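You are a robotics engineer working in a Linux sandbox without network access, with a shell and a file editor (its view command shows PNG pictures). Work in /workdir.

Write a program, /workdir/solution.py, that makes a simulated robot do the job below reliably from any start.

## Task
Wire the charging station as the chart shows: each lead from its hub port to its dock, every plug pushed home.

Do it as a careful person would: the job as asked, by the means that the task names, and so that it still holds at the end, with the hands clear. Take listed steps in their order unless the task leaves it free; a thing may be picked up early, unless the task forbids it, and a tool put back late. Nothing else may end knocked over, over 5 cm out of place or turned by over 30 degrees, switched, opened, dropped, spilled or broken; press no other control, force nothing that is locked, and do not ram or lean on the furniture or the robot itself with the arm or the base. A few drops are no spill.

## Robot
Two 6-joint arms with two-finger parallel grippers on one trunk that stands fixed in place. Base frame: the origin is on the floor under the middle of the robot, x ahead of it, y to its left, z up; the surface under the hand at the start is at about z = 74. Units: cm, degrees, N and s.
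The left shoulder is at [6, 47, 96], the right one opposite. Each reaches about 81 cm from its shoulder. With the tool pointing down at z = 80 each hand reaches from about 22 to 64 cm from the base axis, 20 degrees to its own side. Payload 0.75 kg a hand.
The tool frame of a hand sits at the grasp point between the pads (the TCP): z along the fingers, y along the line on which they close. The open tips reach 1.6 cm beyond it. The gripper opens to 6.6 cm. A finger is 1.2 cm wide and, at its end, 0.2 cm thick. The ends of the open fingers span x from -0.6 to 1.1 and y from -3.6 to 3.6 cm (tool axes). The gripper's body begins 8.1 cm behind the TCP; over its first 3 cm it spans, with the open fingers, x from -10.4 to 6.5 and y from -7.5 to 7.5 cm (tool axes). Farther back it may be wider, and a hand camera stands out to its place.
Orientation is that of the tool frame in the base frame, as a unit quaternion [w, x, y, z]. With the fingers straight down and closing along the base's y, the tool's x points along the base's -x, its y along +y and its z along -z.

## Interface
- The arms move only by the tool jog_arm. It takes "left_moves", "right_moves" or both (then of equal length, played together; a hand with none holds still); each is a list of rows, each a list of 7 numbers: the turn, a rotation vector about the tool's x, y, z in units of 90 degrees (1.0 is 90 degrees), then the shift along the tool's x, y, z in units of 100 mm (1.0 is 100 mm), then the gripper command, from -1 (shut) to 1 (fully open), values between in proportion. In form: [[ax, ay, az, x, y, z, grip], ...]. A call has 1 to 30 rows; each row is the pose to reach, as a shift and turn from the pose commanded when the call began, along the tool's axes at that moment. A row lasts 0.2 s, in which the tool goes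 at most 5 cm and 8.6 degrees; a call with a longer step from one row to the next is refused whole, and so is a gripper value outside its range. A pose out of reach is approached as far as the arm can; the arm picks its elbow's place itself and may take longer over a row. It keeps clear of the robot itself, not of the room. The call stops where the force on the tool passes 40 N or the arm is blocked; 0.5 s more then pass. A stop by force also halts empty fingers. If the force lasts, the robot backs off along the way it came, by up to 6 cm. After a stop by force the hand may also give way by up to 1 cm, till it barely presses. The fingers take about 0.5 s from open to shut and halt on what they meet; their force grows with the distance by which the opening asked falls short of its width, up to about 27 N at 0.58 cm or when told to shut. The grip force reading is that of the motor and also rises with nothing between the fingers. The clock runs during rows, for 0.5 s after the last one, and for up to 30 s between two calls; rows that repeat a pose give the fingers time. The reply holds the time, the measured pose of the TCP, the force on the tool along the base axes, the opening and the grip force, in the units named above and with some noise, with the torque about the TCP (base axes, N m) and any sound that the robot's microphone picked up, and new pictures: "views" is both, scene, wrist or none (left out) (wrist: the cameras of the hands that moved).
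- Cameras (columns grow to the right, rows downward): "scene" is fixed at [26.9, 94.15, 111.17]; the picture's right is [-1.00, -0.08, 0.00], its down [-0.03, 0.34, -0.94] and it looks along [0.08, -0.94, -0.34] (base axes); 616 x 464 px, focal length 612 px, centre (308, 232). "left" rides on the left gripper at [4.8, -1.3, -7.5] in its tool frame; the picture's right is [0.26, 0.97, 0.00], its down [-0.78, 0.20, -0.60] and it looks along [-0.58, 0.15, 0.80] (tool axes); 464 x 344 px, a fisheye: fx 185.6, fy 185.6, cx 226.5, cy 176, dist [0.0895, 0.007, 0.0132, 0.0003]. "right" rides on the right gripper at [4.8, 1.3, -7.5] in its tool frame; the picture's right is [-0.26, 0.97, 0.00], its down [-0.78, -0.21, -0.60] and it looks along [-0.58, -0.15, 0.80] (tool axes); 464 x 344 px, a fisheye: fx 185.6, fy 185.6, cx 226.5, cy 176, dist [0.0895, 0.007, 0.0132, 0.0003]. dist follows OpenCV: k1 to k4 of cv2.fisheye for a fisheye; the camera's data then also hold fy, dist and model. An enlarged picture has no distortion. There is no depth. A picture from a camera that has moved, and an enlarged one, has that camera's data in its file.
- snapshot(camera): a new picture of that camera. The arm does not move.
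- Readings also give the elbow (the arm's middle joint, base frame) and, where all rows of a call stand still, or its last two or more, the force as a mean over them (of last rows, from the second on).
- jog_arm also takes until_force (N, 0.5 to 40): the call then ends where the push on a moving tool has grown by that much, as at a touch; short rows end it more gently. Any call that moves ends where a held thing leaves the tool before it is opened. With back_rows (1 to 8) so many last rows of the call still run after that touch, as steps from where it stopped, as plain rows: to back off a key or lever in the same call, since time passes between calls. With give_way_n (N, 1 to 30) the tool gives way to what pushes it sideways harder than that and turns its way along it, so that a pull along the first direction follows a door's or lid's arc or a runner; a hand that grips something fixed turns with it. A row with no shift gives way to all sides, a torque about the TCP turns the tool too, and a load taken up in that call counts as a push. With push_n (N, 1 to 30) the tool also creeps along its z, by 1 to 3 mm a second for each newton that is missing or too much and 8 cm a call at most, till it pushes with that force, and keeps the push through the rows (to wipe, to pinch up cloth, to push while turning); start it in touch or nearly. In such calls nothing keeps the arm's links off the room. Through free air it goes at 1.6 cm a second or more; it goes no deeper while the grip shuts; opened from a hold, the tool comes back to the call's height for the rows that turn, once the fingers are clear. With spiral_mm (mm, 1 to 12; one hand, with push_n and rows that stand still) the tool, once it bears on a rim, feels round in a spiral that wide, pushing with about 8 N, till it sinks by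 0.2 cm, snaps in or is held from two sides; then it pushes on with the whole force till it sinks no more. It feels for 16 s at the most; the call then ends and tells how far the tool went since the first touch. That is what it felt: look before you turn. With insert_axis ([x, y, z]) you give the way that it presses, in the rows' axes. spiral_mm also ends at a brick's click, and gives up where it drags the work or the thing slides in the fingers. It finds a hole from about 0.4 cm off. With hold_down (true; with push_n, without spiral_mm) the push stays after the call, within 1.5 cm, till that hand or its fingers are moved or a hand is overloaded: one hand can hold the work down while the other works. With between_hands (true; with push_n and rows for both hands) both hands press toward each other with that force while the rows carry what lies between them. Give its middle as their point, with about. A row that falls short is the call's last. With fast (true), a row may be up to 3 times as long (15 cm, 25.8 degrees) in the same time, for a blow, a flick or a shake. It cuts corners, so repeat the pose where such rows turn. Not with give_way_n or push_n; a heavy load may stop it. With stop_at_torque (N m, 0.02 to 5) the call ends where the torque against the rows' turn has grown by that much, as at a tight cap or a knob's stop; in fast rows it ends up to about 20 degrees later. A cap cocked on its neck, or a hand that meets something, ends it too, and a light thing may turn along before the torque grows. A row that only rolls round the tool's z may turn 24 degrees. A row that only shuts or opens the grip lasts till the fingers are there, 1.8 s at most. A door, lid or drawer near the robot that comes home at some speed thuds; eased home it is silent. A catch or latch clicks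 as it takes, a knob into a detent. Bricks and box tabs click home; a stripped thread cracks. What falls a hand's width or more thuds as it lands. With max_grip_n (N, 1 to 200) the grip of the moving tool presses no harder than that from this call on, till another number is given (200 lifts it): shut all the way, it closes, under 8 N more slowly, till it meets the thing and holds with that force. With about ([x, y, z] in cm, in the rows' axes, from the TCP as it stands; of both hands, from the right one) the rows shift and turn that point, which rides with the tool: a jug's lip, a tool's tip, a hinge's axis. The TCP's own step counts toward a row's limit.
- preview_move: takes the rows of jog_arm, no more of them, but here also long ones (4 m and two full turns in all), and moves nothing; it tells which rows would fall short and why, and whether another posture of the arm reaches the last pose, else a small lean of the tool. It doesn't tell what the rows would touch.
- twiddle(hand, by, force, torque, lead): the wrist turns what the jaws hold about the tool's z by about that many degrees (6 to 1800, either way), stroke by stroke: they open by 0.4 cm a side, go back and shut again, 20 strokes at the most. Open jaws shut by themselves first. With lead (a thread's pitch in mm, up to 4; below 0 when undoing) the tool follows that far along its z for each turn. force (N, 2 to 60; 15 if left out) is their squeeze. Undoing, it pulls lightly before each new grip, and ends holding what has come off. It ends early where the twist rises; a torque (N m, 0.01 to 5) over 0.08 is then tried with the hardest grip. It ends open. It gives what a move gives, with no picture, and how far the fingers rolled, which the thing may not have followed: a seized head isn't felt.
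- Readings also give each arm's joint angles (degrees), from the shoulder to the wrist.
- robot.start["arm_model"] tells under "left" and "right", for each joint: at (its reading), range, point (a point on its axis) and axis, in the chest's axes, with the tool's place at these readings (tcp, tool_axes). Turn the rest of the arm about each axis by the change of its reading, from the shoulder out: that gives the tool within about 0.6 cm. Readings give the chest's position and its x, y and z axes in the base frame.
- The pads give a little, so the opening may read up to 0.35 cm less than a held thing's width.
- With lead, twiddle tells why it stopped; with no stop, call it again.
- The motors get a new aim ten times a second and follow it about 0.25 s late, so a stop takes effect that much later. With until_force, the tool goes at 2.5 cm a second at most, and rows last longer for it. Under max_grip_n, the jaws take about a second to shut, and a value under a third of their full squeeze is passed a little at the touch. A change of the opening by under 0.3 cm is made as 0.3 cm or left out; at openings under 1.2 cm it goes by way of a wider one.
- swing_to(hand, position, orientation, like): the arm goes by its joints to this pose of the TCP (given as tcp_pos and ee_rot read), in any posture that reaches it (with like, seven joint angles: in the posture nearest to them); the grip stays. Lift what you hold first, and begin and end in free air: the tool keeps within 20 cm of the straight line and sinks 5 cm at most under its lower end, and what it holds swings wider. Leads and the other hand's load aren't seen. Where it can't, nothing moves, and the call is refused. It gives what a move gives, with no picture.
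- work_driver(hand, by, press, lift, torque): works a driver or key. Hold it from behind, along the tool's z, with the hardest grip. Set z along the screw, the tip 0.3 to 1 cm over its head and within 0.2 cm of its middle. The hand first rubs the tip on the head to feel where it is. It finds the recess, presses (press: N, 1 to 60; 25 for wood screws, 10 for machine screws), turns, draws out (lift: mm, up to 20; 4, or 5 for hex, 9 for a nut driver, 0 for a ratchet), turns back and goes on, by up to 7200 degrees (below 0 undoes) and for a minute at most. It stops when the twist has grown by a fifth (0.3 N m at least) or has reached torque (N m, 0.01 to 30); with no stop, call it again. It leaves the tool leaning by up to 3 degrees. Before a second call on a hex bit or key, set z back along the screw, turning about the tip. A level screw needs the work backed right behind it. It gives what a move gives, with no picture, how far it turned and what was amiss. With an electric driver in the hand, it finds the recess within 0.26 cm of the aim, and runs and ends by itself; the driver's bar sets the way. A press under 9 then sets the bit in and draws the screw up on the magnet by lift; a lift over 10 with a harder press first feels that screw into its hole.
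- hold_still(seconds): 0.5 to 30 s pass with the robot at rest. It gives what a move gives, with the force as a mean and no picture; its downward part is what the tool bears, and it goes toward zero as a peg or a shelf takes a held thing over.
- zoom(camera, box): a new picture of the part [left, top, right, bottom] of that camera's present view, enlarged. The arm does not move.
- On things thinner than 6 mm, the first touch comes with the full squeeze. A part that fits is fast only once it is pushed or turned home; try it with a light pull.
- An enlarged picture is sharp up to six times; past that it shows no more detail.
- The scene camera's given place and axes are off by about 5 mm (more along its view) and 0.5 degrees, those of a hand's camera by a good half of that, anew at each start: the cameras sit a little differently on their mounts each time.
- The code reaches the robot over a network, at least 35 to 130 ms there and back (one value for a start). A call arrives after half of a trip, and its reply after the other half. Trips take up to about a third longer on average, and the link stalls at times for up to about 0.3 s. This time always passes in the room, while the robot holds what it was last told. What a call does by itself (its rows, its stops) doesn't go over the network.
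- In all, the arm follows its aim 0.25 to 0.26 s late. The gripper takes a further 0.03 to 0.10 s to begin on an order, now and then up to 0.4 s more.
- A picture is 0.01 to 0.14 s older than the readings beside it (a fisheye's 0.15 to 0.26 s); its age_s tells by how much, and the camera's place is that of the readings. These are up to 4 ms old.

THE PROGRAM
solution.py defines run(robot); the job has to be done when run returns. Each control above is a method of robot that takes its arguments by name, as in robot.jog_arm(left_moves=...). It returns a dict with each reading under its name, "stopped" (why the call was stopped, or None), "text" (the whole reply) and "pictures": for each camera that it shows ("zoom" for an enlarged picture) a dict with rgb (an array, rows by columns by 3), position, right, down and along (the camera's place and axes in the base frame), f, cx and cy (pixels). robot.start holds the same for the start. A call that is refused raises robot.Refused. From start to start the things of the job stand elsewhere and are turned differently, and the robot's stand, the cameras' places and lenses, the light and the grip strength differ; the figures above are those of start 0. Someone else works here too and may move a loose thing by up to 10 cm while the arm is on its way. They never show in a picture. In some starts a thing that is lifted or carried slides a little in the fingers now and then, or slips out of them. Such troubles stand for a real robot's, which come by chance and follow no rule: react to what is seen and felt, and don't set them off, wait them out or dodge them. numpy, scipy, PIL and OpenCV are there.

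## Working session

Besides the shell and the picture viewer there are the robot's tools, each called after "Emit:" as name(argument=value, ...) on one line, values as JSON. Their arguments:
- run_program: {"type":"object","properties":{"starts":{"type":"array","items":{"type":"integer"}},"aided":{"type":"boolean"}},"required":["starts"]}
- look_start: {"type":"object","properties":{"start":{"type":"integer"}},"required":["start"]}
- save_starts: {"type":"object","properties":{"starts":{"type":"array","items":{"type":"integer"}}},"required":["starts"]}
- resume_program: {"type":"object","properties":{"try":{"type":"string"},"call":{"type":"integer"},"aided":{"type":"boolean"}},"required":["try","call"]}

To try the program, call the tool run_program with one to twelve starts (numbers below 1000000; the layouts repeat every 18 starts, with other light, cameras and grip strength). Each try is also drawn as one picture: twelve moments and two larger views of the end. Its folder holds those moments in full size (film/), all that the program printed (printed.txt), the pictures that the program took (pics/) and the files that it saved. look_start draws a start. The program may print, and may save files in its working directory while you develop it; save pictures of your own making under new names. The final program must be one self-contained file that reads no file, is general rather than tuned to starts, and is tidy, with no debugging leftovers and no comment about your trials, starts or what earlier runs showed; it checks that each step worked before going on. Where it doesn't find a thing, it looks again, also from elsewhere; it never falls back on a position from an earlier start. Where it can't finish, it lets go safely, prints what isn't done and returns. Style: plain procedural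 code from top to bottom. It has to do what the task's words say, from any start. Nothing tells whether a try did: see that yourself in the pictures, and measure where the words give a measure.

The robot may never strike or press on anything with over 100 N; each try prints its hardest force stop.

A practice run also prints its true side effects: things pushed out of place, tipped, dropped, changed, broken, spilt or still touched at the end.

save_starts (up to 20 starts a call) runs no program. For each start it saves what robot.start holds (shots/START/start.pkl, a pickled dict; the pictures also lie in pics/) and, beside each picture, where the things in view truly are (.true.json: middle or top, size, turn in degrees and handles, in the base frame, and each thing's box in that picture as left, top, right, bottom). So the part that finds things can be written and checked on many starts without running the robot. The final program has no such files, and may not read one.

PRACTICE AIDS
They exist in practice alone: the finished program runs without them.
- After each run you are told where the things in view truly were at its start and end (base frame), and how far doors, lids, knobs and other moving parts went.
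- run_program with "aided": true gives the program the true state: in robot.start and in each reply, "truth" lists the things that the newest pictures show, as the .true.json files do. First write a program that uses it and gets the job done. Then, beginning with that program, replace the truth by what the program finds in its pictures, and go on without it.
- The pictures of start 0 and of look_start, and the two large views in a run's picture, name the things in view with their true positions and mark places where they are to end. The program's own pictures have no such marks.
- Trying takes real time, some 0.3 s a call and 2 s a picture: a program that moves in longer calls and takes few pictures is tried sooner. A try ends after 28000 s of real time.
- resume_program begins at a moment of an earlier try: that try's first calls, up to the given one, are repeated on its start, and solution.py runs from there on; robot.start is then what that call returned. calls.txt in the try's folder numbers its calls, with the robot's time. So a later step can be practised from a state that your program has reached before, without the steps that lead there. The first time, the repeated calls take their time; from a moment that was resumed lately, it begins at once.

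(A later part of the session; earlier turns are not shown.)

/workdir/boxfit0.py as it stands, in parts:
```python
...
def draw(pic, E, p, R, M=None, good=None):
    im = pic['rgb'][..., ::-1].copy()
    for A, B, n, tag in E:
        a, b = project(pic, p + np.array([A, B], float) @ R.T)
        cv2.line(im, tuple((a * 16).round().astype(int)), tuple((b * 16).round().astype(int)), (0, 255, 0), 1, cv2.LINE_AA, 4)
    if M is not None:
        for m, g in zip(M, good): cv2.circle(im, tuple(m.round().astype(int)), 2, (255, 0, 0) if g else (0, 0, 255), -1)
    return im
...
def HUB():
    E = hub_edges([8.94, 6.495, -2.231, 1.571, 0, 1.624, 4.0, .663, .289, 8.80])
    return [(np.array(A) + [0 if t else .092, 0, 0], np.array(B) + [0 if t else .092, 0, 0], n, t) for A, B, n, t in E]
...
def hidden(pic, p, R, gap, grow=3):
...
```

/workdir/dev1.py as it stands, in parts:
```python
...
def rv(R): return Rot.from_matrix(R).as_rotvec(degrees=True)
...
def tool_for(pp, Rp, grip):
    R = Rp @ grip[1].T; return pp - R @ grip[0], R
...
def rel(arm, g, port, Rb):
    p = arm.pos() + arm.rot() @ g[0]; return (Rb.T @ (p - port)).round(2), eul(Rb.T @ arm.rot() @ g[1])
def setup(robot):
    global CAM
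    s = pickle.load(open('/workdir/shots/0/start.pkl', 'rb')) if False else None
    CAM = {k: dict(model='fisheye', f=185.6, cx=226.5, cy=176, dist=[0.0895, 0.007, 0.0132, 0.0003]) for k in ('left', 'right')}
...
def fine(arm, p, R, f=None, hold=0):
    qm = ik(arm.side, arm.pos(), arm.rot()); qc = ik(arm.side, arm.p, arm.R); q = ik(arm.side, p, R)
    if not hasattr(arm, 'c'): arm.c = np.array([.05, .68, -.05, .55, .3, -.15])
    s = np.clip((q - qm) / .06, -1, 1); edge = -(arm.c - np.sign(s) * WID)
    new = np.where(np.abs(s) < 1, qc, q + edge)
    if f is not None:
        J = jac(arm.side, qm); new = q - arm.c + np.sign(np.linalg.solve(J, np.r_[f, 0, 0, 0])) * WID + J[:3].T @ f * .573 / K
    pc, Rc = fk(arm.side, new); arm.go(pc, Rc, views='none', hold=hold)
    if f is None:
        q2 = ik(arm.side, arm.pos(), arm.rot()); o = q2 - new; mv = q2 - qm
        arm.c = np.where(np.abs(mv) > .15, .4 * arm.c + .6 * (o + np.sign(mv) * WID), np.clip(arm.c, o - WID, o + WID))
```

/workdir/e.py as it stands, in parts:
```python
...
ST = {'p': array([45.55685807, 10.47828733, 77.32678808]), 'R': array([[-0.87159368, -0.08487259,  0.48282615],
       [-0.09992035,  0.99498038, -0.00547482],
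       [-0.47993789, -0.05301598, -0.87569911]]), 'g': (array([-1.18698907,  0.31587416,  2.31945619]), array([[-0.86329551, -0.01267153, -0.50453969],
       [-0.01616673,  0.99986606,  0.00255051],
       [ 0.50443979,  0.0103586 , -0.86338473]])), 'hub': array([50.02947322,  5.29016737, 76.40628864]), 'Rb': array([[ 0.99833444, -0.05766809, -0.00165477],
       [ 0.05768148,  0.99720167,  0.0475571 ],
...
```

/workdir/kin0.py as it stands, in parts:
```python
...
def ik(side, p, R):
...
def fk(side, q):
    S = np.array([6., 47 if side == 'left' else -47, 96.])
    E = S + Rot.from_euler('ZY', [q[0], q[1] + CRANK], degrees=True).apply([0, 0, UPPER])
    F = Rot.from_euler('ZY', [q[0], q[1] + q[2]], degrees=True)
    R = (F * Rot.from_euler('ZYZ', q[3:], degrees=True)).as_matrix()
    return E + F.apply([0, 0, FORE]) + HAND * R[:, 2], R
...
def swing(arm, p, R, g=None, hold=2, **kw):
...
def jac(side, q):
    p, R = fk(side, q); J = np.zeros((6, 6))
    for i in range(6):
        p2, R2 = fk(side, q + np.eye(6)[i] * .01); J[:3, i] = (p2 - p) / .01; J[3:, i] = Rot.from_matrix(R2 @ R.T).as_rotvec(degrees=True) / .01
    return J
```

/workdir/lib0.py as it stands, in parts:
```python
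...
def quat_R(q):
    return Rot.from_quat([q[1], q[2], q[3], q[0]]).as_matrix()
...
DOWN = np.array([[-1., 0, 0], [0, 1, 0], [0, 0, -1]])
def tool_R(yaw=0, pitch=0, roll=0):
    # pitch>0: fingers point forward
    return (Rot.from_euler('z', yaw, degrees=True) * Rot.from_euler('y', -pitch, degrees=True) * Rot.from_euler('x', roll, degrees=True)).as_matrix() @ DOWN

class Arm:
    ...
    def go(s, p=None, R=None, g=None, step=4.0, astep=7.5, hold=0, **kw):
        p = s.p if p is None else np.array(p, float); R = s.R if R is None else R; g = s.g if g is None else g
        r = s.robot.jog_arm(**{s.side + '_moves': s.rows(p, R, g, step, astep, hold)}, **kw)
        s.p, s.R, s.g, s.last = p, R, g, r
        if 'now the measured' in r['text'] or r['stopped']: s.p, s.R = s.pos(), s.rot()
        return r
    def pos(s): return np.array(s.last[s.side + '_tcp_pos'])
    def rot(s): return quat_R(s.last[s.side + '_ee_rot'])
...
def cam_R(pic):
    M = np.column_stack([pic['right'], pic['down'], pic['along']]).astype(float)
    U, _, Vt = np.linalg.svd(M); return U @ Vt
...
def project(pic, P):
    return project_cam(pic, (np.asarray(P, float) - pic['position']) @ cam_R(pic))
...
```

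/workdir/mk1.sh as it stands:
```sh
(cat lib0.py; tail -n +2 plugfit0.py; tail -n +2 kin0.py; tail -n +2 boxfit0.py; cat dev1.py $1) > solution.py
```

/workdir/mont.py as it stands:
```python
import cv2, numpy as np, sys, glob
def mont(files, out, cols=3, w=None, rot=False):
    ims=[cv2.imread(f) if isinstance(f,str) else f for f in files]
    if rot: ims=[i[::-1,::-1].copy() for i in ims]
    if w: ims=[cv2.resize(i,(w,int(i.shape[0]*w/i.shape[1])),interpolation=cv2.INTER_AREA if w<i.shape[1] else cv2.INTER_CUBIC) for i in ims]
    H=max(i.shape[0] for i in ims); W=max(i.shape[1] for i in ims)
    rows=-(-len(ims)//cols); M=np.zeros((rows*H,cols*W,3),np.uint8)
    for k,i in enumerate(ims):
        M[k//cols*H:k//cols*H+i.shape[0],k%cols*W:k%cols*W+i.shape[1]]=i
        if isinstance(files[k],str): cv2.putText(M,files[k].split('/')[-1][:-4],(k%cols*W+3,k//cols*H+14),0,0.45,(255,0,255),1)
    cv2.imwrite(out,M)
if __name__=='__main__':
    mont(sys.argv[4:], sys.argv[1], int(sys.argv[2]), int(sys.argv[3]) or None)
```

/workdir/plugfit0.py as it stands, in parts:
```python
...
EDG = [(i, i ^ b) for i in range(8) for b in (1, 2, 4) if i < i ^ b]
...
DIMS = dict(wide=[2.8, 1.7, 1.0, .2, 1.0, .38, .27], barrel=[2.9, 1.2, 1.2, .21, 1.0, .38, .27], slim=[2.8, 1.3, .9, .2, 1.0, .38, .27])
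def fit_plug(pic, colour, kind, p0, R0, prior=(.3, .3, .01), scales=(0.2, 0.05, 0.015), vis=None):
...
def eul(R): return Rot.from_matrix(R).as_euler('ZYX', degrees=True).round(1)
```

```bash
cd /workdir; head -5 runs/016_start0/printed.txt | cut -c1-200; tail -24 runs/016_start0/calls.txt | head -12; python3 mont.py v/a.png 4 400 runs/016_start0/box_c*.png $(ls runs/016_start0/pics/*zoom.png | tail -1) $(ls runs/016_start0/pics/*scene.png | tail -1)
```

```text
3.4 None rel [-3.28 -0.48  0.1 ] [-0.   0.1 -0.1] [1.8, -3.7, -1.0] [0.06, 0.0, 0.03] 1.61 []
port [49.54 12.55 76.1 ] [ 4.1 -0.2 -2.5] 0.15 12.6
2.8 None rel [-2.82 -0.26  0.03] [ 0.1 -0.2  0. ] [1.1, -0.7, -1.5] [0.01, -0.02, 0.03] 1.61 []
port [49.91 12.77 75.95] [ 4.6 -0.  -2.5] 0.16 11.0
2.2 None rel [-2.08 -0.18  0.28] [-0.1 -0.4 -0.3] [-1.7, 2.4, 0.9] [-0.05, -0.01, -0.03] 1.61 []
24 20.6 s zoom
25 21.5 s jog_arm
26 21.6 s zoom
27 22.8 s jog_arm
28 22.9 s zoom
29 24.0 s jog_arm
30 24.8 s jog_arm
31 25.7 s jog_arm
32 26.5 s jog_arm
33 27.3 s jog_arm
34 28.1 s jog_arm
35 29.0 s jog_arm
```

View /workdir/v/a.png

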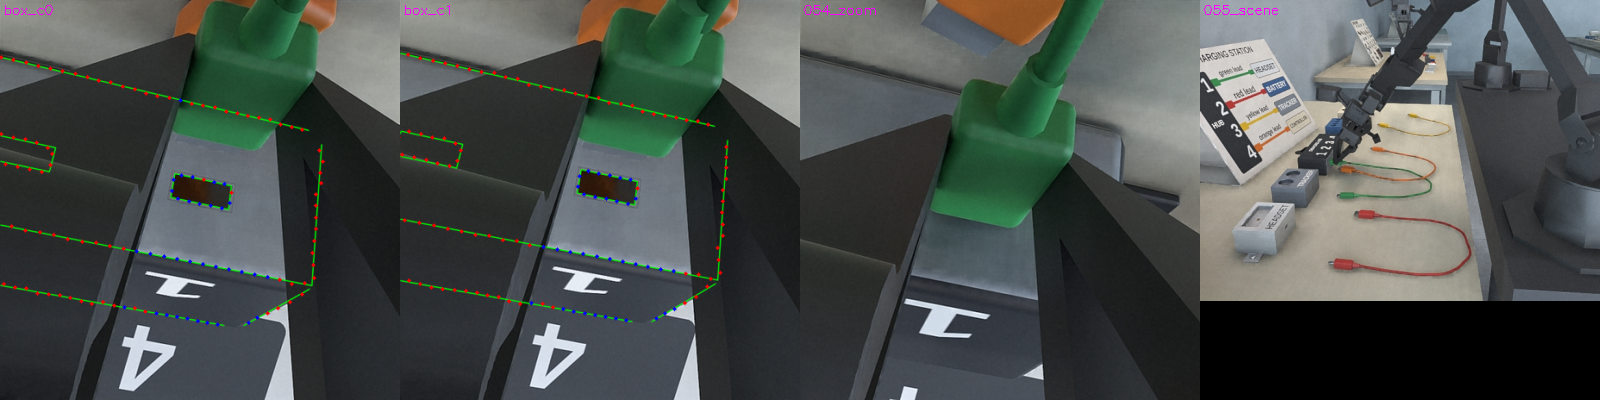

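```bash
cd /workdir; python3 - <<'E'
l=[x for x in open('runs/016_start0/printed.txt') if x.startswith("{'p'")][0]
open('st16.py','w').write('from numpy import array\nST = '+l)
E
cat > e9.py <<'E'
def run(robot):
    setup(robot); L = Arm(robot, 'left'); L.p, L.R, L.g, L.c = ST['p'], ST['R'], -1, ST['c']; g = ST['g']; hub = ST['hub']; Rb = ST['Rb']; off = np.array([0, 6., 0])
    def to(d, y=0, z=0, f=None, show=False):
        t, R = tool_for(hub + Rb @ (off + [-d, y, z]), Rb, g); fine(L, t, R, None if f is None else Rb[:, 0] * f)
        r = rel(L, g, hub + Rb @ off, Rb); x = [s[:50] for s in L.last['text'].split('chest axes')[1].split('\n')[1:] if 'so far' not in s]
        if show: print('   ', f, r[0], L.last['left_contact_force'], [t['centre'] for t in L.last['truth'] if t['name'] == 'green wide plug'], x)
        return r[0]
    for y, z in ((-.4, 0), (-.7, 0), (-.4, .25), (-.4, -.25), (0, 0)):
        print('offset', y, z)
        to(2.6, y, z + .3)
        for d in (2.0, 1.6, 1.35, 1.2): to(d, y, z)
        r = to(1.05, y, z, show=True)
        for f in (0, 3, 6, 10, 14, 18):
            r = to(-r[0] - .1, y, z, f=f, show=True)
        if r[0] > -.8:
            for f in (-5, -10, -15, -20, -25, -30):
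                r = to(-r[0] + .1, r[1], r[2], f=f, show=True)
                if r[0] < -1: break
E
sed -i "s/arm.go(pc, Rc, views='none', hold=hold)/arm.go(pc, Rc, views='none', hold=hold)/" dev1.py
sed -i "s/\[t\['centre'\] for t in L.last\['truth'\] if t\['name'\] == 'green wide plug'\], //" e9.py
cat st16.py e9.py > e.py; sh mk1.sh e.py
```

```text
(no output)
```

Emit:
resume_program(try="016_start0", call=33)

```text
start 0: the program ran to its end; ended at 86 s after 69 calls; force stops 0; side effects: charge lead green a is still touched; picture: runs/017_start0/film.png
truly, at the start (base frame, cm): green lead middle [28.8, 21.4, 74.2]; green wide plug middle [36.9, 10.1, 74.5], turned -112.0 degrees; green slim plug middle [42.4, 24.0, 74.5], turned -112.0 degrees; red lead middle [26.5, 39.2, 74.2]; red wide plug middle [37.7, 31.0, 74.5], turned -94.0 degrees; red barrel plug middle [38.7, 46.0, 74.6], turned -94.0 degrees; yellow lead middle [27.6, -24.5, 74.2]; yellow wide plug middle [41.5, -25.1, 74.5], turned -125.0 degrees; yellow barrel plug middle [32.9, -37.4, 74.6], turned -125.0 degrees; orange lead middle [31.8, 7.6, 74.3]; orange wide plug middle [45.4, 10.8, 74.5], turned -110.0 degrees; orange slim plug middle [40.3, -3.3, 74.5], turned -110.0 degrees; wiring chart middle [73.1, -0.9, 87.3], turned -96.0 degrees
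truly, at the end (base frame, cm): green lead middle [33.3, 16.1, 74.5]; green wide plug middle [47.2, 11.4, 76.2], turned -89.0 degrees; green slim plug middle [42.7, 23.8, 74.5], turned -84.0 degrees; red lead middle [26.5, 39.2, 74.2]; red wide plug middle [37.7, 31.0, 74.5], turned -94.0 degrees; red barrel plug middle [38.7, 46.0, 74.6], turned -94.0 degrees; yellow lead middle [27.6, -24.5, 74.2]; yellow wide plug middle [41.5, -25.1, 74.5], turned -125.0 degrees; yellow barrel plug middle [32.9, -37.4, 74.6], turned -125.0 degrees; orange lead middle [31.9, 7.8, 74.3]; orange wide plug middle [45.4, 10.8, 74.5], turned -110.0 degrees; orange slim plug middle [40.3, -3.3, 74.5], turned -110.0 degrees; wiring chart middle [73.1, -0.9, 87.3], turned -96.0 degrees
offset -0.4 0
    None [-1.14 -0.32  0.01] [-1.9, 1.6, 1.7] []
    0 [-1.03 -0.39  0.07] [-1.9, 1.2, -1.5] []
    3 [-0.81 -0.43  0.07] [-5.3, 3.0, 0.8] []
    6 [-0.76 -0.44  0.06] [-8.4, 2.2, 1.6] []
    10 [-0.64 -0.45  0.05] [-12.4, 2.7, 1.4] []
    14 [-0.54 -0.47  0.06] [-14.8, 2.1, 0.3] []
    18 [-0.16 -0.48  0.07] [-14.2, 0.6, -3.3] ['heard: snap']
    -5 [-0.14 -0.49  0.08] [6.0, -1.5, -0.9] []
    -10 [-0.16 -0.49  0.08] [9.5, 0.1, -1.4] []
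    -15 [-0.17 -0.48  0.09] [13.4, -0.5, -2.9] []
    -20 [-0.47 -0.5   0.07] [12.1, 1.8, 1.2] []
    -25 [-6.39 -4.81 -0.64] [-1.0, -2.6, -0.9] ['heard: pop']
offset -0.7 0
    None [-1.05 -0.57 -0.03] [-1.7, 1.4, 0.4] []
    0 [-1.05 -0.58  0.01] [-2.0, 1.4, -1.0] []
    3 [-1.03 -0.59  0.01] [-5.9, 3.1, 2.4] []
    6 [-0.99 -0.57  0.  ] [-10.0, 5.3, 5.3] []
    10 [-0.67 -0.5  -0.01] [-12.2, 4.0, 2.4] []
    14 [-0.54 -0.51 -0.01] [-16.0, 4.5, 1.8] []
    18 [-0.15 -0.52  0.03] [-12.1, -0.2, -2.2] ['heard: snap']
    -5 [-0.16 -0.5   0.04] [6.6, -1.2, -0.3] []
    -10 [-0.18 -0.51  0.04] [10.9, -1.5, 0.2] []
    -15 [-0.39 -0.49  0.04] [12.6, -0.5, 0.1] []
    -20 [-5.29 -3.82 -0.63] [-1.2, -2.5, -0.6] ['heard: pop']
offset -0.4 0.25
    None [-1.09 -0.39  0.18] [-1.5, 1.5, 0.3] []
    0 [-1.05 -0.25  0.36] [-0.6, 1.7, 0.3] []
    3 [-1.04 -0.27  0.37] [-5.7, 1.9, 2.0] []
    6 [-1.03 -0.28  0.36] [-10.7, 2.9, 2.6] []
    10 [-1.02 -0.29  0.35] [-15.2, 4.1, 2.2] []
    14 [-1.02 -0.29  0.36] [-18.7, 2.7, 0.8] []
    18 [-1.01 -0.3   0.35] [-21.8, 5.5, 4.1] []
offset -0.4 -0.25
    None [-1.01 -0.36 -0.33] [0.0, -1.6, -1.6] []
    0 [-1.01 -0.32 -0.28] [-0.9, 0.2, -1.0] []
    3 [-1.   -0.32 -0.29] [-7.0, 3.5, 1.7] []
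    6 [-1.   -0.32 -0.29] [-7.9, 1.5, 0.3] []
    10 [-0.98 -0.32 -0.29] [-12.3, 2.8, 1.1] []
    14 [-0.97 -0.33 -0.3 ] [-15.1, 3.1, 3.7] []
    18 [-0.98 -0.33 -0.29] [-20.8, 4.4, -2.1] []
offset 0 0
    None [-1.01  0.13 -0.03] [-1.9, 2.0, 0.7] []
    0 [-0.98  0.07  0.04] [-3.1, 2.6, 0.3] []
    3 [-0.98 -0.   -0.04] [-6.4, 2.5, 2.8] []
    6 [-0.98 -0.01 -0.07] [-7.8, 1.1, 0.0] []
    10 [-0.97 -0.02 -0.07] [-11.7, 0.2, -0.2] []
    14 [-0.96 -0.02 -0.07] [-16.2, 1.5, 1.1] []
    18 [-0.95 -0.02 -0.08] [-21.0, 1.2, 0.9] []
```

```bash
cd /workdir; head -50 runs/017_start0/printed.txt
```

```text
offset -0.4 0
    None [-1.14 -0.32  0.01] [-1.9, 1.6, 1.7] []
    0 [-1.03 -0.39  0.07] [-1.9, 1.2, -1.5] []
    3 [-0.81 -0.43  0.07] [-5.3, 3.0, 0.8] []
    6 [-0.76 -0.44  0.06] [-8.4, 2.2, 1.6] []
    10 [-0.64 -0.45  0.05] [-12.4, 2.7, 1.4] []
    14 [-0.54 -0.47  0.06] [-14.8, 2.1, 0.3] []
    18 [-0.16 -0.48  0.07] [-14.2, 0.6, -3.3] ['heard: snap']
    -5 [-0.14 -0.49  0.08] [6.0, -1.5, -0.9] []
    -10 [-0.16 -0.49  0.08] [9.5, 0.1, -1.4] []
    -15 [-0.17 -0.48  0.09] [13.4, -0.5, -2.9] []
    -20 [-0.47 -0.5   0.07] [12.1, 1.8, 1.2] []
    -25 [-6.39 -4.81 -0.64] [-1.0, -2.6, -0.9] ['heard: pop']
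offset -0.7 0
    None [-1.05 -0.57 -0.03] [-1.7, 1.4, 0.4] []
    0 [-1.05 -0.58  0.01] [-2.0, 1.4, -1.0] []
    3 [-1.03 -0.59  0.01] [-5.9, 3.1, 2.4] []
    6 [-0.99 -0.57  0.  ] [-10.0, 5.3, 5.3] []
    10 [-0.67 -0.5  -0.01] [-12.2, 4.0, 2.4] []
    14 [-0.54 -0.51 -0.01] [-16.0, 4.5, 1.8] []
    18 [-0.15 -0.52  0.03] [-12.1, -0.2, -2.2] ['heard: snap']
    -5 [-0.16 -0.5   0.04] [6.6, -1.2, -0.3] []
    -10 [-0.18 -0.51  0.04] [10.9, -1.5, 0.2] []
    -15 [-0.39 -0.49  0.04] [12.6, -0.5, 0.1] []
    -20 [-5.29 -3.82 -0.63] [-1.2, -2.5, -0.6] ['heard: pop']
offset -0.4 0.25
    None [-1.09 -0.39  0.18] [-1.5, 1.5, 0.3] []
    0 [-1.05 -0.25  0.36] [-0.6, 1.7, 0.3] []
    3 [-1.04 -0.27  0.37] [-5.7, 1.9, 2.0] []
    6 [-1.03 -0.28  0.36] [-10.7, 2.9, 2.6] []
    10 [-1.02 -0.29  0.35] [-15.2, 4.1, 2.2] []
    14 [-1.02 -0.29  0.36] [-18.7, 2.7, 0.8] []
    18 [-1.01 -0.3   0.35] [-21.8, 5.5, 4.1] []
offset -0.4 -0.25
    None [-1.01 -0.36 -0.33] [0.0, -1.6, -1.6] []
    0 [-1.01 -0.32 -0.28] [-0.9, 0.2, -1.0] []
    3 [-1.   -0.32 -0.29] [-7.0, 3.5, 1.7] []
    6 [-1.   -0.32 -0.29] [-7.9, 1.5, 0.3] []
    10 [-0.98 -0.32 -0.29] [-12.3, 2.8, 1.1] []
    14 [-0.97 -0.33 -0.3 ] [-15.1, 3.1, 3.7] []
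    18 [-0.98 -0.33 -0.29] [-20.8, 4.4, -2.1] []
offset 0 0
    None [-1.01  0.13 -0.03] [-1.9, 2.0, 0.7] []
    0 [-0.98  0.07  0.04] [-3.1, 2.6, 0.3] []
    3 [-0.98 -0.   -0.04] [-6.4, 2.5, 2.8] []
    6 [-0.98 -0.01 -0.07] [-7.8, 1.1, 0.0] []
    10 [-0.97 -0.02 -0.07] [-11.7, 0.2, -0.2] []
    14 [-0.96 -0.02 -0.07] [-16.2, 1.5, 1.1] []
    18 [-0.95 -0.02 -0.08] [-21.0, 1.2, 0.9] []
```

```bash
cd /workdir
cat > t11.py <<'E'
from boxfit0 import *
from kin0 import *
import json
exec(open('dev1.py').read()); exec(open('st16.py').read())
def load(f):
    j=json.load(open(f+'.json')); j={k:(np.array(v) if isinstance(v,list) else v) for k,v in j.items()}; j['rgb']=cv2.imread(f+'.png')[...,::-1].copy(); return j
if __name__=='__main__':
  print(open('runs/016_start0/pics/054_zoom.json').read())
E
python3 t11.py; ls runs/016_start0/pics
```

```text
{"position": [39.76, 10.25, 81.64], "right": [-0.2884, 0.941, -0.1765], "down": [0.3478, 0.2747, 0.8965], "along": [0.8921, 0.1972, -0.4066], "f": 738.9, "cx": 199.3, "cy": 292.4, "age_s": 0.249}
029_zoom.json
029_zoom.png
031_zoom.json
031_zoom.png
033_zoom.json
033_zoom.png
054_zoom.json
054_zoom.png
055_scene.json
055_scene.png
```

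```bash
cd /workdir; cat > t12.py <<'E'
from t11 import *
from mont import mont
LOG, st = pickle.load(open('runs/014_start0/log.pkl','rb'))
tag,pic,last,_,_=LOG[-1]; Rt=quat_R(last['left_ee_rot']); pt=np.array(last['left_tcp_pos'])
Rct=Rt.T@cam_R(pic); pct=Rt.T@(pic['position']-pt); print(pct, Rct.round(3), pic['f'],pic['cx'],pic['cy'])
def plugdraw(im,pic,p,R,kind='wide'):
    L,w,h=DIMS[kind][:3]
    for box in ((-L,0,w/2,h/2),(0,1,.6,.225)):
        C=np.array([[box[i&1],box[2]*(1 if i&2 else -1),box[3]*(1 if i&4 else -1)] for i in range(8)]); uv=project(pic,p+C@R.T)
        for a,b in EDG: cv2.line(im,tuple((uv[a]*16).round().astype(int)),tuple((uv[b]*16).round().astype(int)),(0,255,255),1,cv2.LINE_AA,4)
ims=[]
for f in ('031','033','054'):
    pic=load(f'runs/016_start0/pics/{f}_zoom'); R=cam_R(pic)@Rct.T; p=pic['position']-R@pct
    im=draw(pic,HUB(),ST['hub'],ST['Rb']); g=ST['g']; plugdraw(im,pic,p+R@g[0],R@g[1]); ims.append(im)
    pic['hid']=hidden(pic,p,R,1.6)
    q,Rq,n=fit_plug(pic,'green','wide',p+R@g[0],R@g[1]); print(R.T@(q-p), eul(DOWN@R.T@Rq),n)
mont(ims,'v/a.png',3,600)
E
python3 t12.py
```

```text
[ 4.80006021 -1.26982346 -7.51901392] [[ 0.254 -0.775 -0.579]
 [ 0.967  0.205  0.15 ]
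 [ 0.002 -0.598  0.801]] 618.2 258.9 242.9
[-1.14549238  0.41580587  2.27300032] [ 2.  31.   2.3] 111
[-1.15228844  0.41416269  2.28080438] [ 1.8 30.7  2. ] 120
[-1.0838059   0.38951536  2.26614519] [ 1.  31.4  0.3] 125
```

View /workdir/v/a.png

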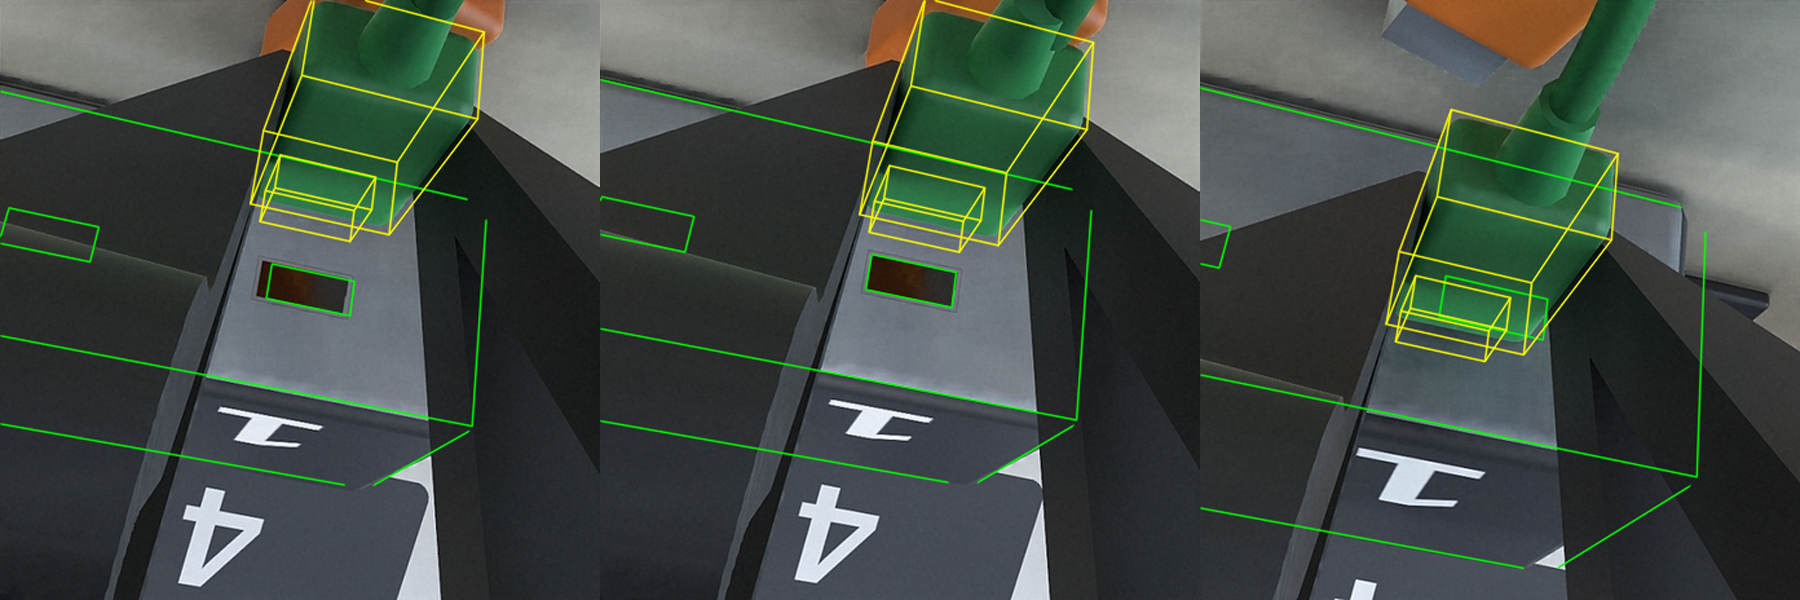

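```bash
cd /workdir
cat > e10.py <<'E'
def run(robot):
    setup(robot); L = Arm(robot, 'left'); L.p, L.R, L.g, L.c = ST['p'], ST['R'], -1, ST['c']; g = ST['g']; hub = ST['hub']; Rb = ST['Rb']; off = np.array([0, 6., 0])
    def show(f):
        r = rel(L, g, hub + Rb @ off, Rb); x = [s[:150] for s in L.last['text'].split('chest axes')[1].split('\n')[1:] if 'so far' not in s]
        print('   ', f, L.last['t'], r[0], L.last['left_contact_force'], (L.p - L.pos()).round(1), (ik('left', L.p, L.R) - ik('left', L.pos(), L.rot())).round(1), x); return r[0]
    def to(d, y=0, z=0, f=None, hold=0):
        t, R = tool_for(hub + Rb @ (off + [-d, y, z]), Rb, g); fine(L, t, R, None if f is None else np.array([1., 0, 0]) * f, hold)
        return show(f) if f else None
    for f in (0, 10, 16, 19, 20, 21, 22, 23, 24, 26):
        to(1, f=f)
        if L.last['stopped']: break
    to(1, f=0); to(1, f=10); to(1, f=20, hold=15); to(1, f=10); to(1, f=0)
    J = jac('left', ik('left', L.pos(), L.rot())); c = J[:3] @ (J[:3].T @ [1, 0, 0] / K); c /= np.linalg.norm(c); print(c)
    r = L.go(hold=20, views='none', push_n=30, insert_axis=list(L.R.T @ c)); show('push')
    r = L.go(hold=20, views='none', push_n=30, insert_axis=list(L.R.T @ c)); show('push')
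E
cat st16.py e10.py > e.py; sh mk1.sh e.py
```

```text
(no output)
```

Emit:
resume_program(try="016_start0", call=33)

```text
start 0: the program ran to its end; ended at 49 s after 17 calls; force stops 0; side effects: charge lead green a is still touched; picture: runs/018_start0/film.png
truly, at the start (base frame, cm): green lead middle [28.8, 21.4, 74.2]; green wide plug middle [36.9, 10.1, 74.5], turned -112.0 degrees; green slim plug middle [42.4, 24.0, 74.5], turned -112.0 degrees; red lead middle [26.5, 39.2, 74.2]; red wide plug middle [37.7, 31.0, 74.5], turned -94.0 degrees; red barrel plug middle [38.7, 46.0, 74.6], turned -94.0 degrees; yellow lead middle [27.6, -24.5, 74.2]; yellow wide plug middle [41.5, -25.1, 74.5], turned -125.0 degrees; yellow barrel plug middle [32.9, -37.4, 74.6], turned -125.0 degrees; orange lead middle [31.8, 7.6, 74.3]; orange wide plug middle [45.4, 10.8, 74.5], turned -110.0 degrees; orange slim plug middle [40.3, -3.3, 74.5], turned -110.0 degrees; wiring chart middle [73.1, -0.9, 87.3], turned -96.0 degrees
truly, at the end (base frame, cm): green lead middle [34.3, 16.1, 76.3]; green wide plug middle [47.6, 11.4, 77.7], turned -94.0 degrees; green slim plug middle [42.7, 23.8, 74.5], turned -85.0 degrees; red lead middle [26.5, 39.2, 74.2]; red wide plug middle [37.7, 31.0, 74.5], turned -94.0 degrees; red barrel plug middle [38.7, 46.0, 74.6], turned -94.0 degrees; yellow lead middle [27.6, -24.5, 74.2]; yellow wide plug middle [41.5, -25.1, 74.5], turned -125.0 degrees; yellow barrel plug middle [32.9, -37.4, 74.6], turned -125.0 degrees; orange lead middle [31.9, 7.8, 74.5]; orange wide plug middle [45.4, 10.8, 74.5], turned -110.0 degrees; orange slim plug middle [40.3, -3.3, 74.5], turned -110.0 degrees; wiring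 chart middle [73.1, -0.9, 87.3], turned -96.0 degrees
    10 29.0 [-0.95 -0.08  0.18] [-13.5, 3.6, 1.8] [1.8 1.3 0.3] [ 2.4  0.  -0.6  0.6 -0.4  0. ] []
    16 29.8 [-0.93 -0.08  0.18] [-17.2, 2.2, 1.0] [2.9 2.2 0.7] [ 3.8 -0.2 -0.9  1.1 -0.5  0.1] []
    19 30.8 [-0.93 -0.12  0.18] [-20.8, 1.3, -0.1] [3.4 2.7 0.9] [ 4.6 -0.3 -1.   1.5 -0.6  0.8] []
    20 31.6 [-0.92 -0.13  0.17] [-22.2, 2.4, 2.6] [3.6 2.9 1. ] [ 4.8 -0.4 -1.   1.6 -0.7  0.9] []
    21 32.5 [-0.92 -0.13  0.17] [-21.3, 1.6, 3.0] [3.8 3.  1.1] [ 5.  -0.4 -1.1  1.6 -0.6  0.7] []
    22 33.3 [-0.91 -0.13  0.17] [-23.8, 2.8, 2.4] [4.  3.2 1.2] [ 5.3 -0.4 -1.1  1.7 -0.7  0.6] []
    23 34.1 [-0.91 -0.14  0.16] [-24.6, 4.9, 1.4] [4.2 3.4 1.2] [ 5.5 -0.5 -1.1  1.8 -0.7  0.5] []
    24 34.9 [-0.91 -0.14  0.16] [-24.3, 4.8, 2.9] [4.3 3.5 1.3] [ 5.8 -0.5 -1.2  1.9 -0.7  0.2] []
    26 35.8 [-0.9  -0.15  0.16] [-27.1, 3.0, 1.6] [4.7 3.8 1.4] [ 6.2 -0.6 -1.2  2.1 -0.8  0.5] []
    10 37.6 [-0.93  0.25 -0.06] [-10.4, 3.6, -1.3] [1.8 1.  0.6] [ 2.2 -0.1 -0.9  0.4 -0.4 -0.2] []
    20 41.4 [-0.9   0.24 -0.07] [-23.5, 4.5, 0.5] [3.6 2.5 1.3] [ 4.6 -0.5 -1.3  1.3 -0.8  0. ] []
    10 42.3 [-0.92  0.23 -0.07] [-14.8, 4.6, 4.6] [1.8 1.1 0.6] [ 2.3 -0.3 -0.6  0.4 -0.7  0.5] []
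[0.79473674 0.54178242 0.27361528]
    push 47.9 [ 0.68 -0.48  0.88] [-22.4, -0.2, 0.1] [-1.8 -0.2 -0.5] [ -2.8  -0.7   3.8   8.3  -0.4 -14.7] []
    push 49.4 [ 0.62 -0.56  0.89] [-1.6, -0.5, 0.7] [0. 0. 0.] [0. 0. 0. 0. 0. 0.] ['stopped in row 5 (left hand): the arm was blocked (hand on something outside); the commanded pose is now the measured one']
```

```bash
cd /workdir
cat > e11.py <<'E'
def run(robot):
    setup(robot); A = Arm(robot, 'right'); L = Arm(robot, 'left')
    swing(L, [36, 35, 100], tool_R(0, 0), views='none')
    def show(f):
        x = [s[:150] for s in A.last['text'].split('chest axes')[1].split('\n')[1:] if 'so far' not in s]
        print('   ', f, A.pos(), A.last['right_contact_force'], (A.p - A.pos()).round(1), (ik('right', A.p, A.R) - ik('right', A.pos(), A.rot())).round(1), x)
    R = tool_R(0, 42)
    swing(A, [46, -3, 90], R, -1, views='none'); swing(A, [50, -1, 77.6], R, -1, views='none')
    for x in np.arange(51, 56, .4):
        fine(A, np.array([x, -1, 77.4]), R)
        if x - A.pos()[0] > .45: break
    show(0); p = A.pos(); print(ik('right', p, R))
    for f in (0, 5, 10, 13, 16, 18, 20, 22, 24, 26, 28, 30, 32, 34):
        fine(A, np.array([A.pos()[0], p[1], p[2]]), R, np.array([f, 0., 0])); show(f)
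        if A.last['stopped']: break
E
sh mk1.sh e11.py
```

```text
(no output)
```

Emit:
run_program(starts=[10])

```text
start 10: the program ran to its end; ended at 20 s after 20 calls; force stops 0; side effects: none; picture: runs/019_start10/film.png
truly, at the start (base frame, cm): green lead middle [30.8, 14.5, 74.2]; green wide plug middle [42.8, 7.4, 74.5], turned -88.0 degrees; green slim plug middle [42.1, 22.4, 74.5], turned -88.0 degrees; red lead middle [25.6, 36.0, 74.1]; red wide plug middle [38.3, 30.4, 74.5], turned -81.0 degrees; red barrel plug middle [36.1, 45.2, 74.6], turned -81.0 degrees; yellow lead middle [30.1, -24.1, 74.2]; yellow wide plug middle [43.8, -21.8, 74.5], turned -113.0 degrees; yellow barrel plug middle [38.0, -35.6, 74.6], turned -113.0 degrees; orange lead middle [36.7, -9.0, 74.2]; orange wide plug middle [44.4, 2.6, 74.5], turned -66.0 degrees; orange slim plug middle [50.4, -11.2, 74.5], turned -66.0 degrees
truly, at the end (base frame, cm): green lead middle [30.8, 14.5, 74.2]; green wide plug middle [42.8, 7.4, 74.5], turned -88.0 degrees; green slim plug middle [42.1, 22.4, 74.5], turned -88.0 degrees; red lead middle [25.6, 36.0, 74.1]; red wide plug middle [38.3, 30.4, 74.5], turned -81.0 degrees; red barrel plug middle [36.1, 45.2, 74.6], turned -81.0 degrees; yellow lead middle [30.1, -24.1, 74.2]; yellow wide plug middle [43.8, -21.8, 74.5], turned -113.0 degrees; yellow barrel plug middle [38.0, -35.6, 74.6], turned -113.0 degrees; orange lead middle [36.7, -9.0, 74.2]; orange wide plug middle [44.4, 2.6, 74.5], turned -66.0 degrees; orange slim plug middle [50.4, -11.2, 74.5], turned -66.0 degrees; wiring chart middle [79.8, 6.3, 87.3], turned -87.0 degrees
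    0 [53.68 -0.81 77.29] [-13.5, -11.9, 6.1] [ 0.9 -0.5 -0. ] [-0.9  0.2 -0.2 -0.6 -0.8  0.3] []
[ 53.40506384  64.79215358  47.1199719  -44.82095668  49.65288389
  77.78031606]
    0 [53.69 -0.8  77.27] [-10.6, -5.3, 7.2] [ 0.8 -0.3  0.7] [-0.8 -1.   1.1 -1.1 -1.6  0.6] []
    5 [53.69 -0.8  77.25] [-15.8, -7.3, 6.6] [ 2.2 -1.8  0.3] [-2.5 -0.4  0.6 -1.3 -1.4  0.4] []
    10 [53.7  -0.8  77.24] [-20.1, -8.4, 7.6] [ 3.6 -3.2  0.7] [-4.1 -0.5  0.5 -1.8 -1.5  0.5] []
    13 [53.67 -0.8  77.22] [-22.8, -8.8, 7.7] [ 4.4 -4.   0.9] [-5.  -0.6  0.2 -2.  -1.4  0.3] []
    16 [53.68 -0.8  77.21] [-25.8, -8.8, 6.8] [ 5.2 -4.8  1.2] [-5.9 -0.7  0.2 -2.3 -1.5  0.4] []
    18 [53.68 -0.8  77.21] [-26.5, -7.8, 6.5] [ 5.7 -5.3  1.3] [-6.6 -0.7  0.1 -2.5 -1.5  0.4] []
    20 [53.68 -0.8  77.2 ] [-26.9, -6.5, 5.7] [ 6.2 -5.9  1.5] [-7.2 -0.7 -0.1 -2.5 -1.4  0.3] []
    22 [53.64 -0.83 77.29] [-4.4, -5.6, 3.9] [0. 0. 0.] [0. 0. 0. 0. 0. 0.] ['stopped in row 1 (right hand): the arm was blocked (hand on something outside); the commanded pose is now the measured one']
```

```bash
cd /workdir
cat > e12.py <<'E'
def run(robot):
    setup(robot); L = Arm(robot, 'left'); L.p, L.R, L.g, L.c = ST['p'], ST['R'], -1, ST['c']; g = ST['g']; hub = ST['hub']; Rb = ST['Rb']; off = np.array([0, 6. - .47, .05])
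    def show(f):
        r = rel(L, g, hub + Rb @ off, Rb); x = [s[:150] for s in L.last['text'].split('chest axes')[1].split('\n')[1:] if 'so far' not in s]
        print('   ', f, L.last['t'], r[0], r[1], L.last['left_contact_force'], x); return r[0]
    def to(d, y=0, z=0, f=None, hold=0):
        t, R = tool_for(hub + Rb @ (off + [-d, y, z]), Rb, g); fine(L, t, R, None if f is None else np.array([1., 0, 0]) * f, hold)
        return rel(L, g, hub + Rb @ off, Rb)[0]
    def sweep(y0, z0, f, ay, az, rows=30):
        P = [(ay * np.sin(k * np.pi / 3 + .5), az * (1 - 2 * k / (rows - 1))) for k in range(rows)]
        out = []; qp = ik('left', L.pos(), L.rot()); s = np.zeros(6); J = jac('left', qp)
        for y, z in P:
            t, R = tool_for(hub + Rb @ (off + [-.95, y0 + y, z0 + z]), Rb, g); q = ik('left', t, R)
            s = np.where(np.abs(q - qp) > .01, np.sign(q - qp), s); qp = q
            p, R = fk('left', q - L.c + s * WID + J[:3].T @ [f, 0, 0] * .573 / K)
            out.append(list(rv(L.R.T @ R) / 90) + list(L.R.T @ (p - L.p) / 10) + [-1])
        L.last = robot.jog_arm(left_moves=out, views='none'); L.p, L.R = p, R
    for mode in ('spiral', 'sweep'):
      for y, z in ((.3, 0), (0, .3), (-.25, -.2), (.2, -.3), (-.3, .2)):
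        to(2.6, y - .3, z + .3)
        for d in (2.0, 1.6, 1.35, 1.15, 1.05): to(d, y, z)
        to(1, y, z, f=4); show((mode, y, z))
        if mode == 'spiral':
            L.go(hold=2, views='none', push_n=8, spiral_mm=5, insert_axis=list(L.R.T @ [1, 0, 0])); L.p, L.R = L.pos(), L.rot()
        else: sweep(y, z, 4, .5, .45)
        r = show('->')
        if r[0] > -.9:
            for f in (0, -3, -6, -9, -12, -15, -18):
                r = to(-r[0] + .1, r[1], r[2], f=f)
                if r[0] < -1.05: break
E
cat st16.py e12.py > e.py; sh mk1.sh e.py
```

```text
(no output)
```

Emit:
resume_program(try="016_start0", call=33)

```text
start 0: the program ran to its end; ended at 178 s after 101 calls; force stops 1, the hardest at 40 N; side effects: charge lead green a is still touched; picture: runs/020_start0/film.png
truly, at the start (base frame, cm): green lead middle [28.8, 21.4, 74.2]; green wide plug middle [36.9, 10.1, 74.5], turned -112.0 degrees; green slim plug middle [42.4, 24.0, 74.5], turned -112.0 degrees; red lead middle [26.5, 39.2, 74.2]; red wide plug middle [37.7, 31.0, 74.5], turned -94.0 degrees; red barrel plug middle [38.7, 46.0, 74.6], turned -94.0 degrees; yellow lead middle [27.6, -24.5, 74.2]; yellow wide plug middle [41.5, -25.1, 74.5], turned -125.0 degrees; yellow barrel plug middle [32.9, -37.4, 74.6], turned -125.0 degrees; orange lead middle [31.8, 7.6, 74.3]; orange wide plug middle [45.4, 10.8, 74.5], turned -110.0 degrees; orange slim plug middle [40.3, -3.3, 74.5], turned -110.0 degrees; wiring chart middle [73.1, -0.9, 87.3], turned -96.0 degrees
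truly, at the end (base frame, cm): green lead middle [33.6, 14.9, 74.9]; green wide plug middle [47.2, 10.4, 75.8], turned -89.0 degrees; green slim plug middle [42.7, 23.8, 74.5], turned -83.0 degrees; red lead middle [26.5, 39.2, 74.2]; red wide plug middle [37.7, 31.0, 74.5], turned -94.0 degrees; red barrel plug middle [38.7, 46.0, 74.6], turned -94.0 degrees; yellow lead middle [27.6, -24.5, 74.2]; yellow wide plug middle [41.5, -25.1, 74.5], turned -125.0 degrees; yellow barrel plug middle [32.9, -37.4, 74.6], turned -125.0 degrees; orange lead middle [30.9, 7.8, 74.3]; orange wide plug middle [43.4, 11.1, 74.5], turned -113.0 degrees; orange slim plug middle [40.3, -3.3, 74.5], turned -110.0 degrees; wiring chart middle [73.1, -0.9, 87.3], turned -96.0 degrees
    ('spiral', 0.3, 0) 33.2 [-1.01  0.39 -0.01] [0.1 0.1 0. ] [-6.7, 3.3, 1.4] []
    -> 50.0 [-0.46 -0.08  0.01] [ 0.5  1.3 -0.1] [-10.4, 6.8, -3.4] []
    ('spiral', 0, 0.3) 61.7 [-1.46 -0.17  0.16] [-0.1  0.6  0.1] [-8.4, 1.7, 0.5] []
    -> 68.7 [-0.87 -0.31  0.39] [-0.5  0.5  0.3] [0.8, -1.1, -0.7] ['stopped in row 3 (left hand): it sank and bears again, or is held from two sides; the commanded pose is now the measured one']
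    ('spiral', -0.25, -0.2) 75.3 [-0.95 -0.27 -0.25] [ 0.1 -0.1 -0.2] [-5.0, -0.8, 1.3] []
    -> 80.9 [-0.43  0.02  0.2 ] [-0.  -0.   1.6] [-0.6, 0.0, 1.0] ['stopped in row 3 (left hand): it sank and bears again, or is held from two sides; the commanded pose is now the measured one']
    ('spiral', 0.2, -0.3) 89.1 [-0.89  0.45 -0.43] [0.9 0.2 0.2] [-8.1, 2.9, 3.0] []
    -> 97.7 [ 0.68 -0.    0.62] [-0.6  0.1 -0. ] [-2.0, 2.6, 2.3] ['stopped in row 3 (left hand): it sank and bears again, or is held from two sides; the commanded pose is now the measured one']
    ('spiral', -0.3, 0.2) 106.9 [-0.94 -0.8   0.44] [-0.4 -0.5 -0.3] [-9.4, -2.2, 15.9] []
    -> 109.6 [0.69 0.97 0.54] [ 0.7 -0.2  0.8] [-2.6, 2.4, 3.9] ['stopped in row 3 (left hand): it sank and bears again, or is held from two sides; the commanded pose is now the measured one']
    ('sweep', 0.3, 0) 120.5 [-0.91  0.42  0.03] [-0.   0.1  0.2] [-4.5, 0.8, 1.2] []
    -> 127.2 [-0.91  0.15 -0.48] [ 0.1  0.2 -0.1] [-3.8, -0.2, -1.0] []
    ('sweep', 0, 0.3) 133.2 [-0.93 -0.06  0.35] [ 0.   0.  -0.1] [-5.1, 1.7, 0.1] []
    -> 139.8 [-0.95 -0.18 -0.19] [ 0.2 -0.4 -0.1] [-4.6, -0.5, -2.1] []
    ('sweep', -0.25, -0.2) 145.7 [-0.95 -0.18 -0.22] [0.2 0.2 0.1] [-8.3, 3.1, 1.3] []
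    -> 152.5 [-0.98 -0.49 -0.68] [0.1 0.1 0. ] [-4.2, 0.0, -1.3] []
    ('sweep', 0.2, -0.3) 158.4 [-0.9   0.19 -0.22] [-0.1  0.1 -0.1] [-5.3, 2.4, 0.5] []
    -> 165.1 [-0.93 -0.09 -0.56] [-0.1  0.  -0.1] [-4.4, -0.9, -0.2] []
    ('sweep', -0.3, 0.2) 171.0 [-0.96 -0.24  0.19] [0.1 0.1 0.2] [-7.2, 2.2, 1.9] []
    -> 177.7 [-0.98 -0.53 -0.21] [ 0.3 -0.  -0.2] [-3.9, -2.2, -1.6] []
```

```bash
cd /workdir; head -8 runs/020_start0/printed.txt
```

```text
    ('spiral', 0.3, 0) 33.2 [-1.01  0.39 -0.01] [0.1 0.1 0. ] [-6.7, 3.3, 1.4] []
    -> 50.0 [-0.46 -0.08  0.01] [ 0.5  1.3 -0.1] [-10.4, 6.8, -3.4] []
    ('spiral', 0, 0.3) 61.7 [-1.46 -0.17  0.16] [-0.1  0.6  0.1] [-8.4, 1.7, 0.5] []
    -> 68.7 [-0.87 -0.31  0.39] [-0.5  0.5  0.3] [0.8, -1.1, -0.7] ['stopped in row 3 (left hand): it sank and bears again, or is held from two sides; the commanded pose is now the measured one']
    ('spiral', -0.25, -0.2) 75.3 [-0.95 -0.27 -0.25] [ 0.1 -0.1 -0.2] [-5.0, -0.8, 1.3] []
    -> 80.9 [-0.43  0.02  0.2 ] [-0.  -0.   1.6] [-0.6, 0.0, 1.0] ['stopped in row 3 (left hand): it sank and bears again, or is held from two sides; the commanded pose is now the measured one']
    ('spiral', 0.2, -0.3) 89.1 [-0.89  0.45 -0.43] [0.9 0.2 0.2] [-8.1, 2.9, 3.0] []
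    -> 97.7 [ 0.68 -0.    0.62] [-0.6  0.1 -0. ] [-2.0, 2.6, 2.3] ['stopped in row 3 (left hand): it sank and bears again, or is held from two sides; the commanded pose is now the measured one']
```

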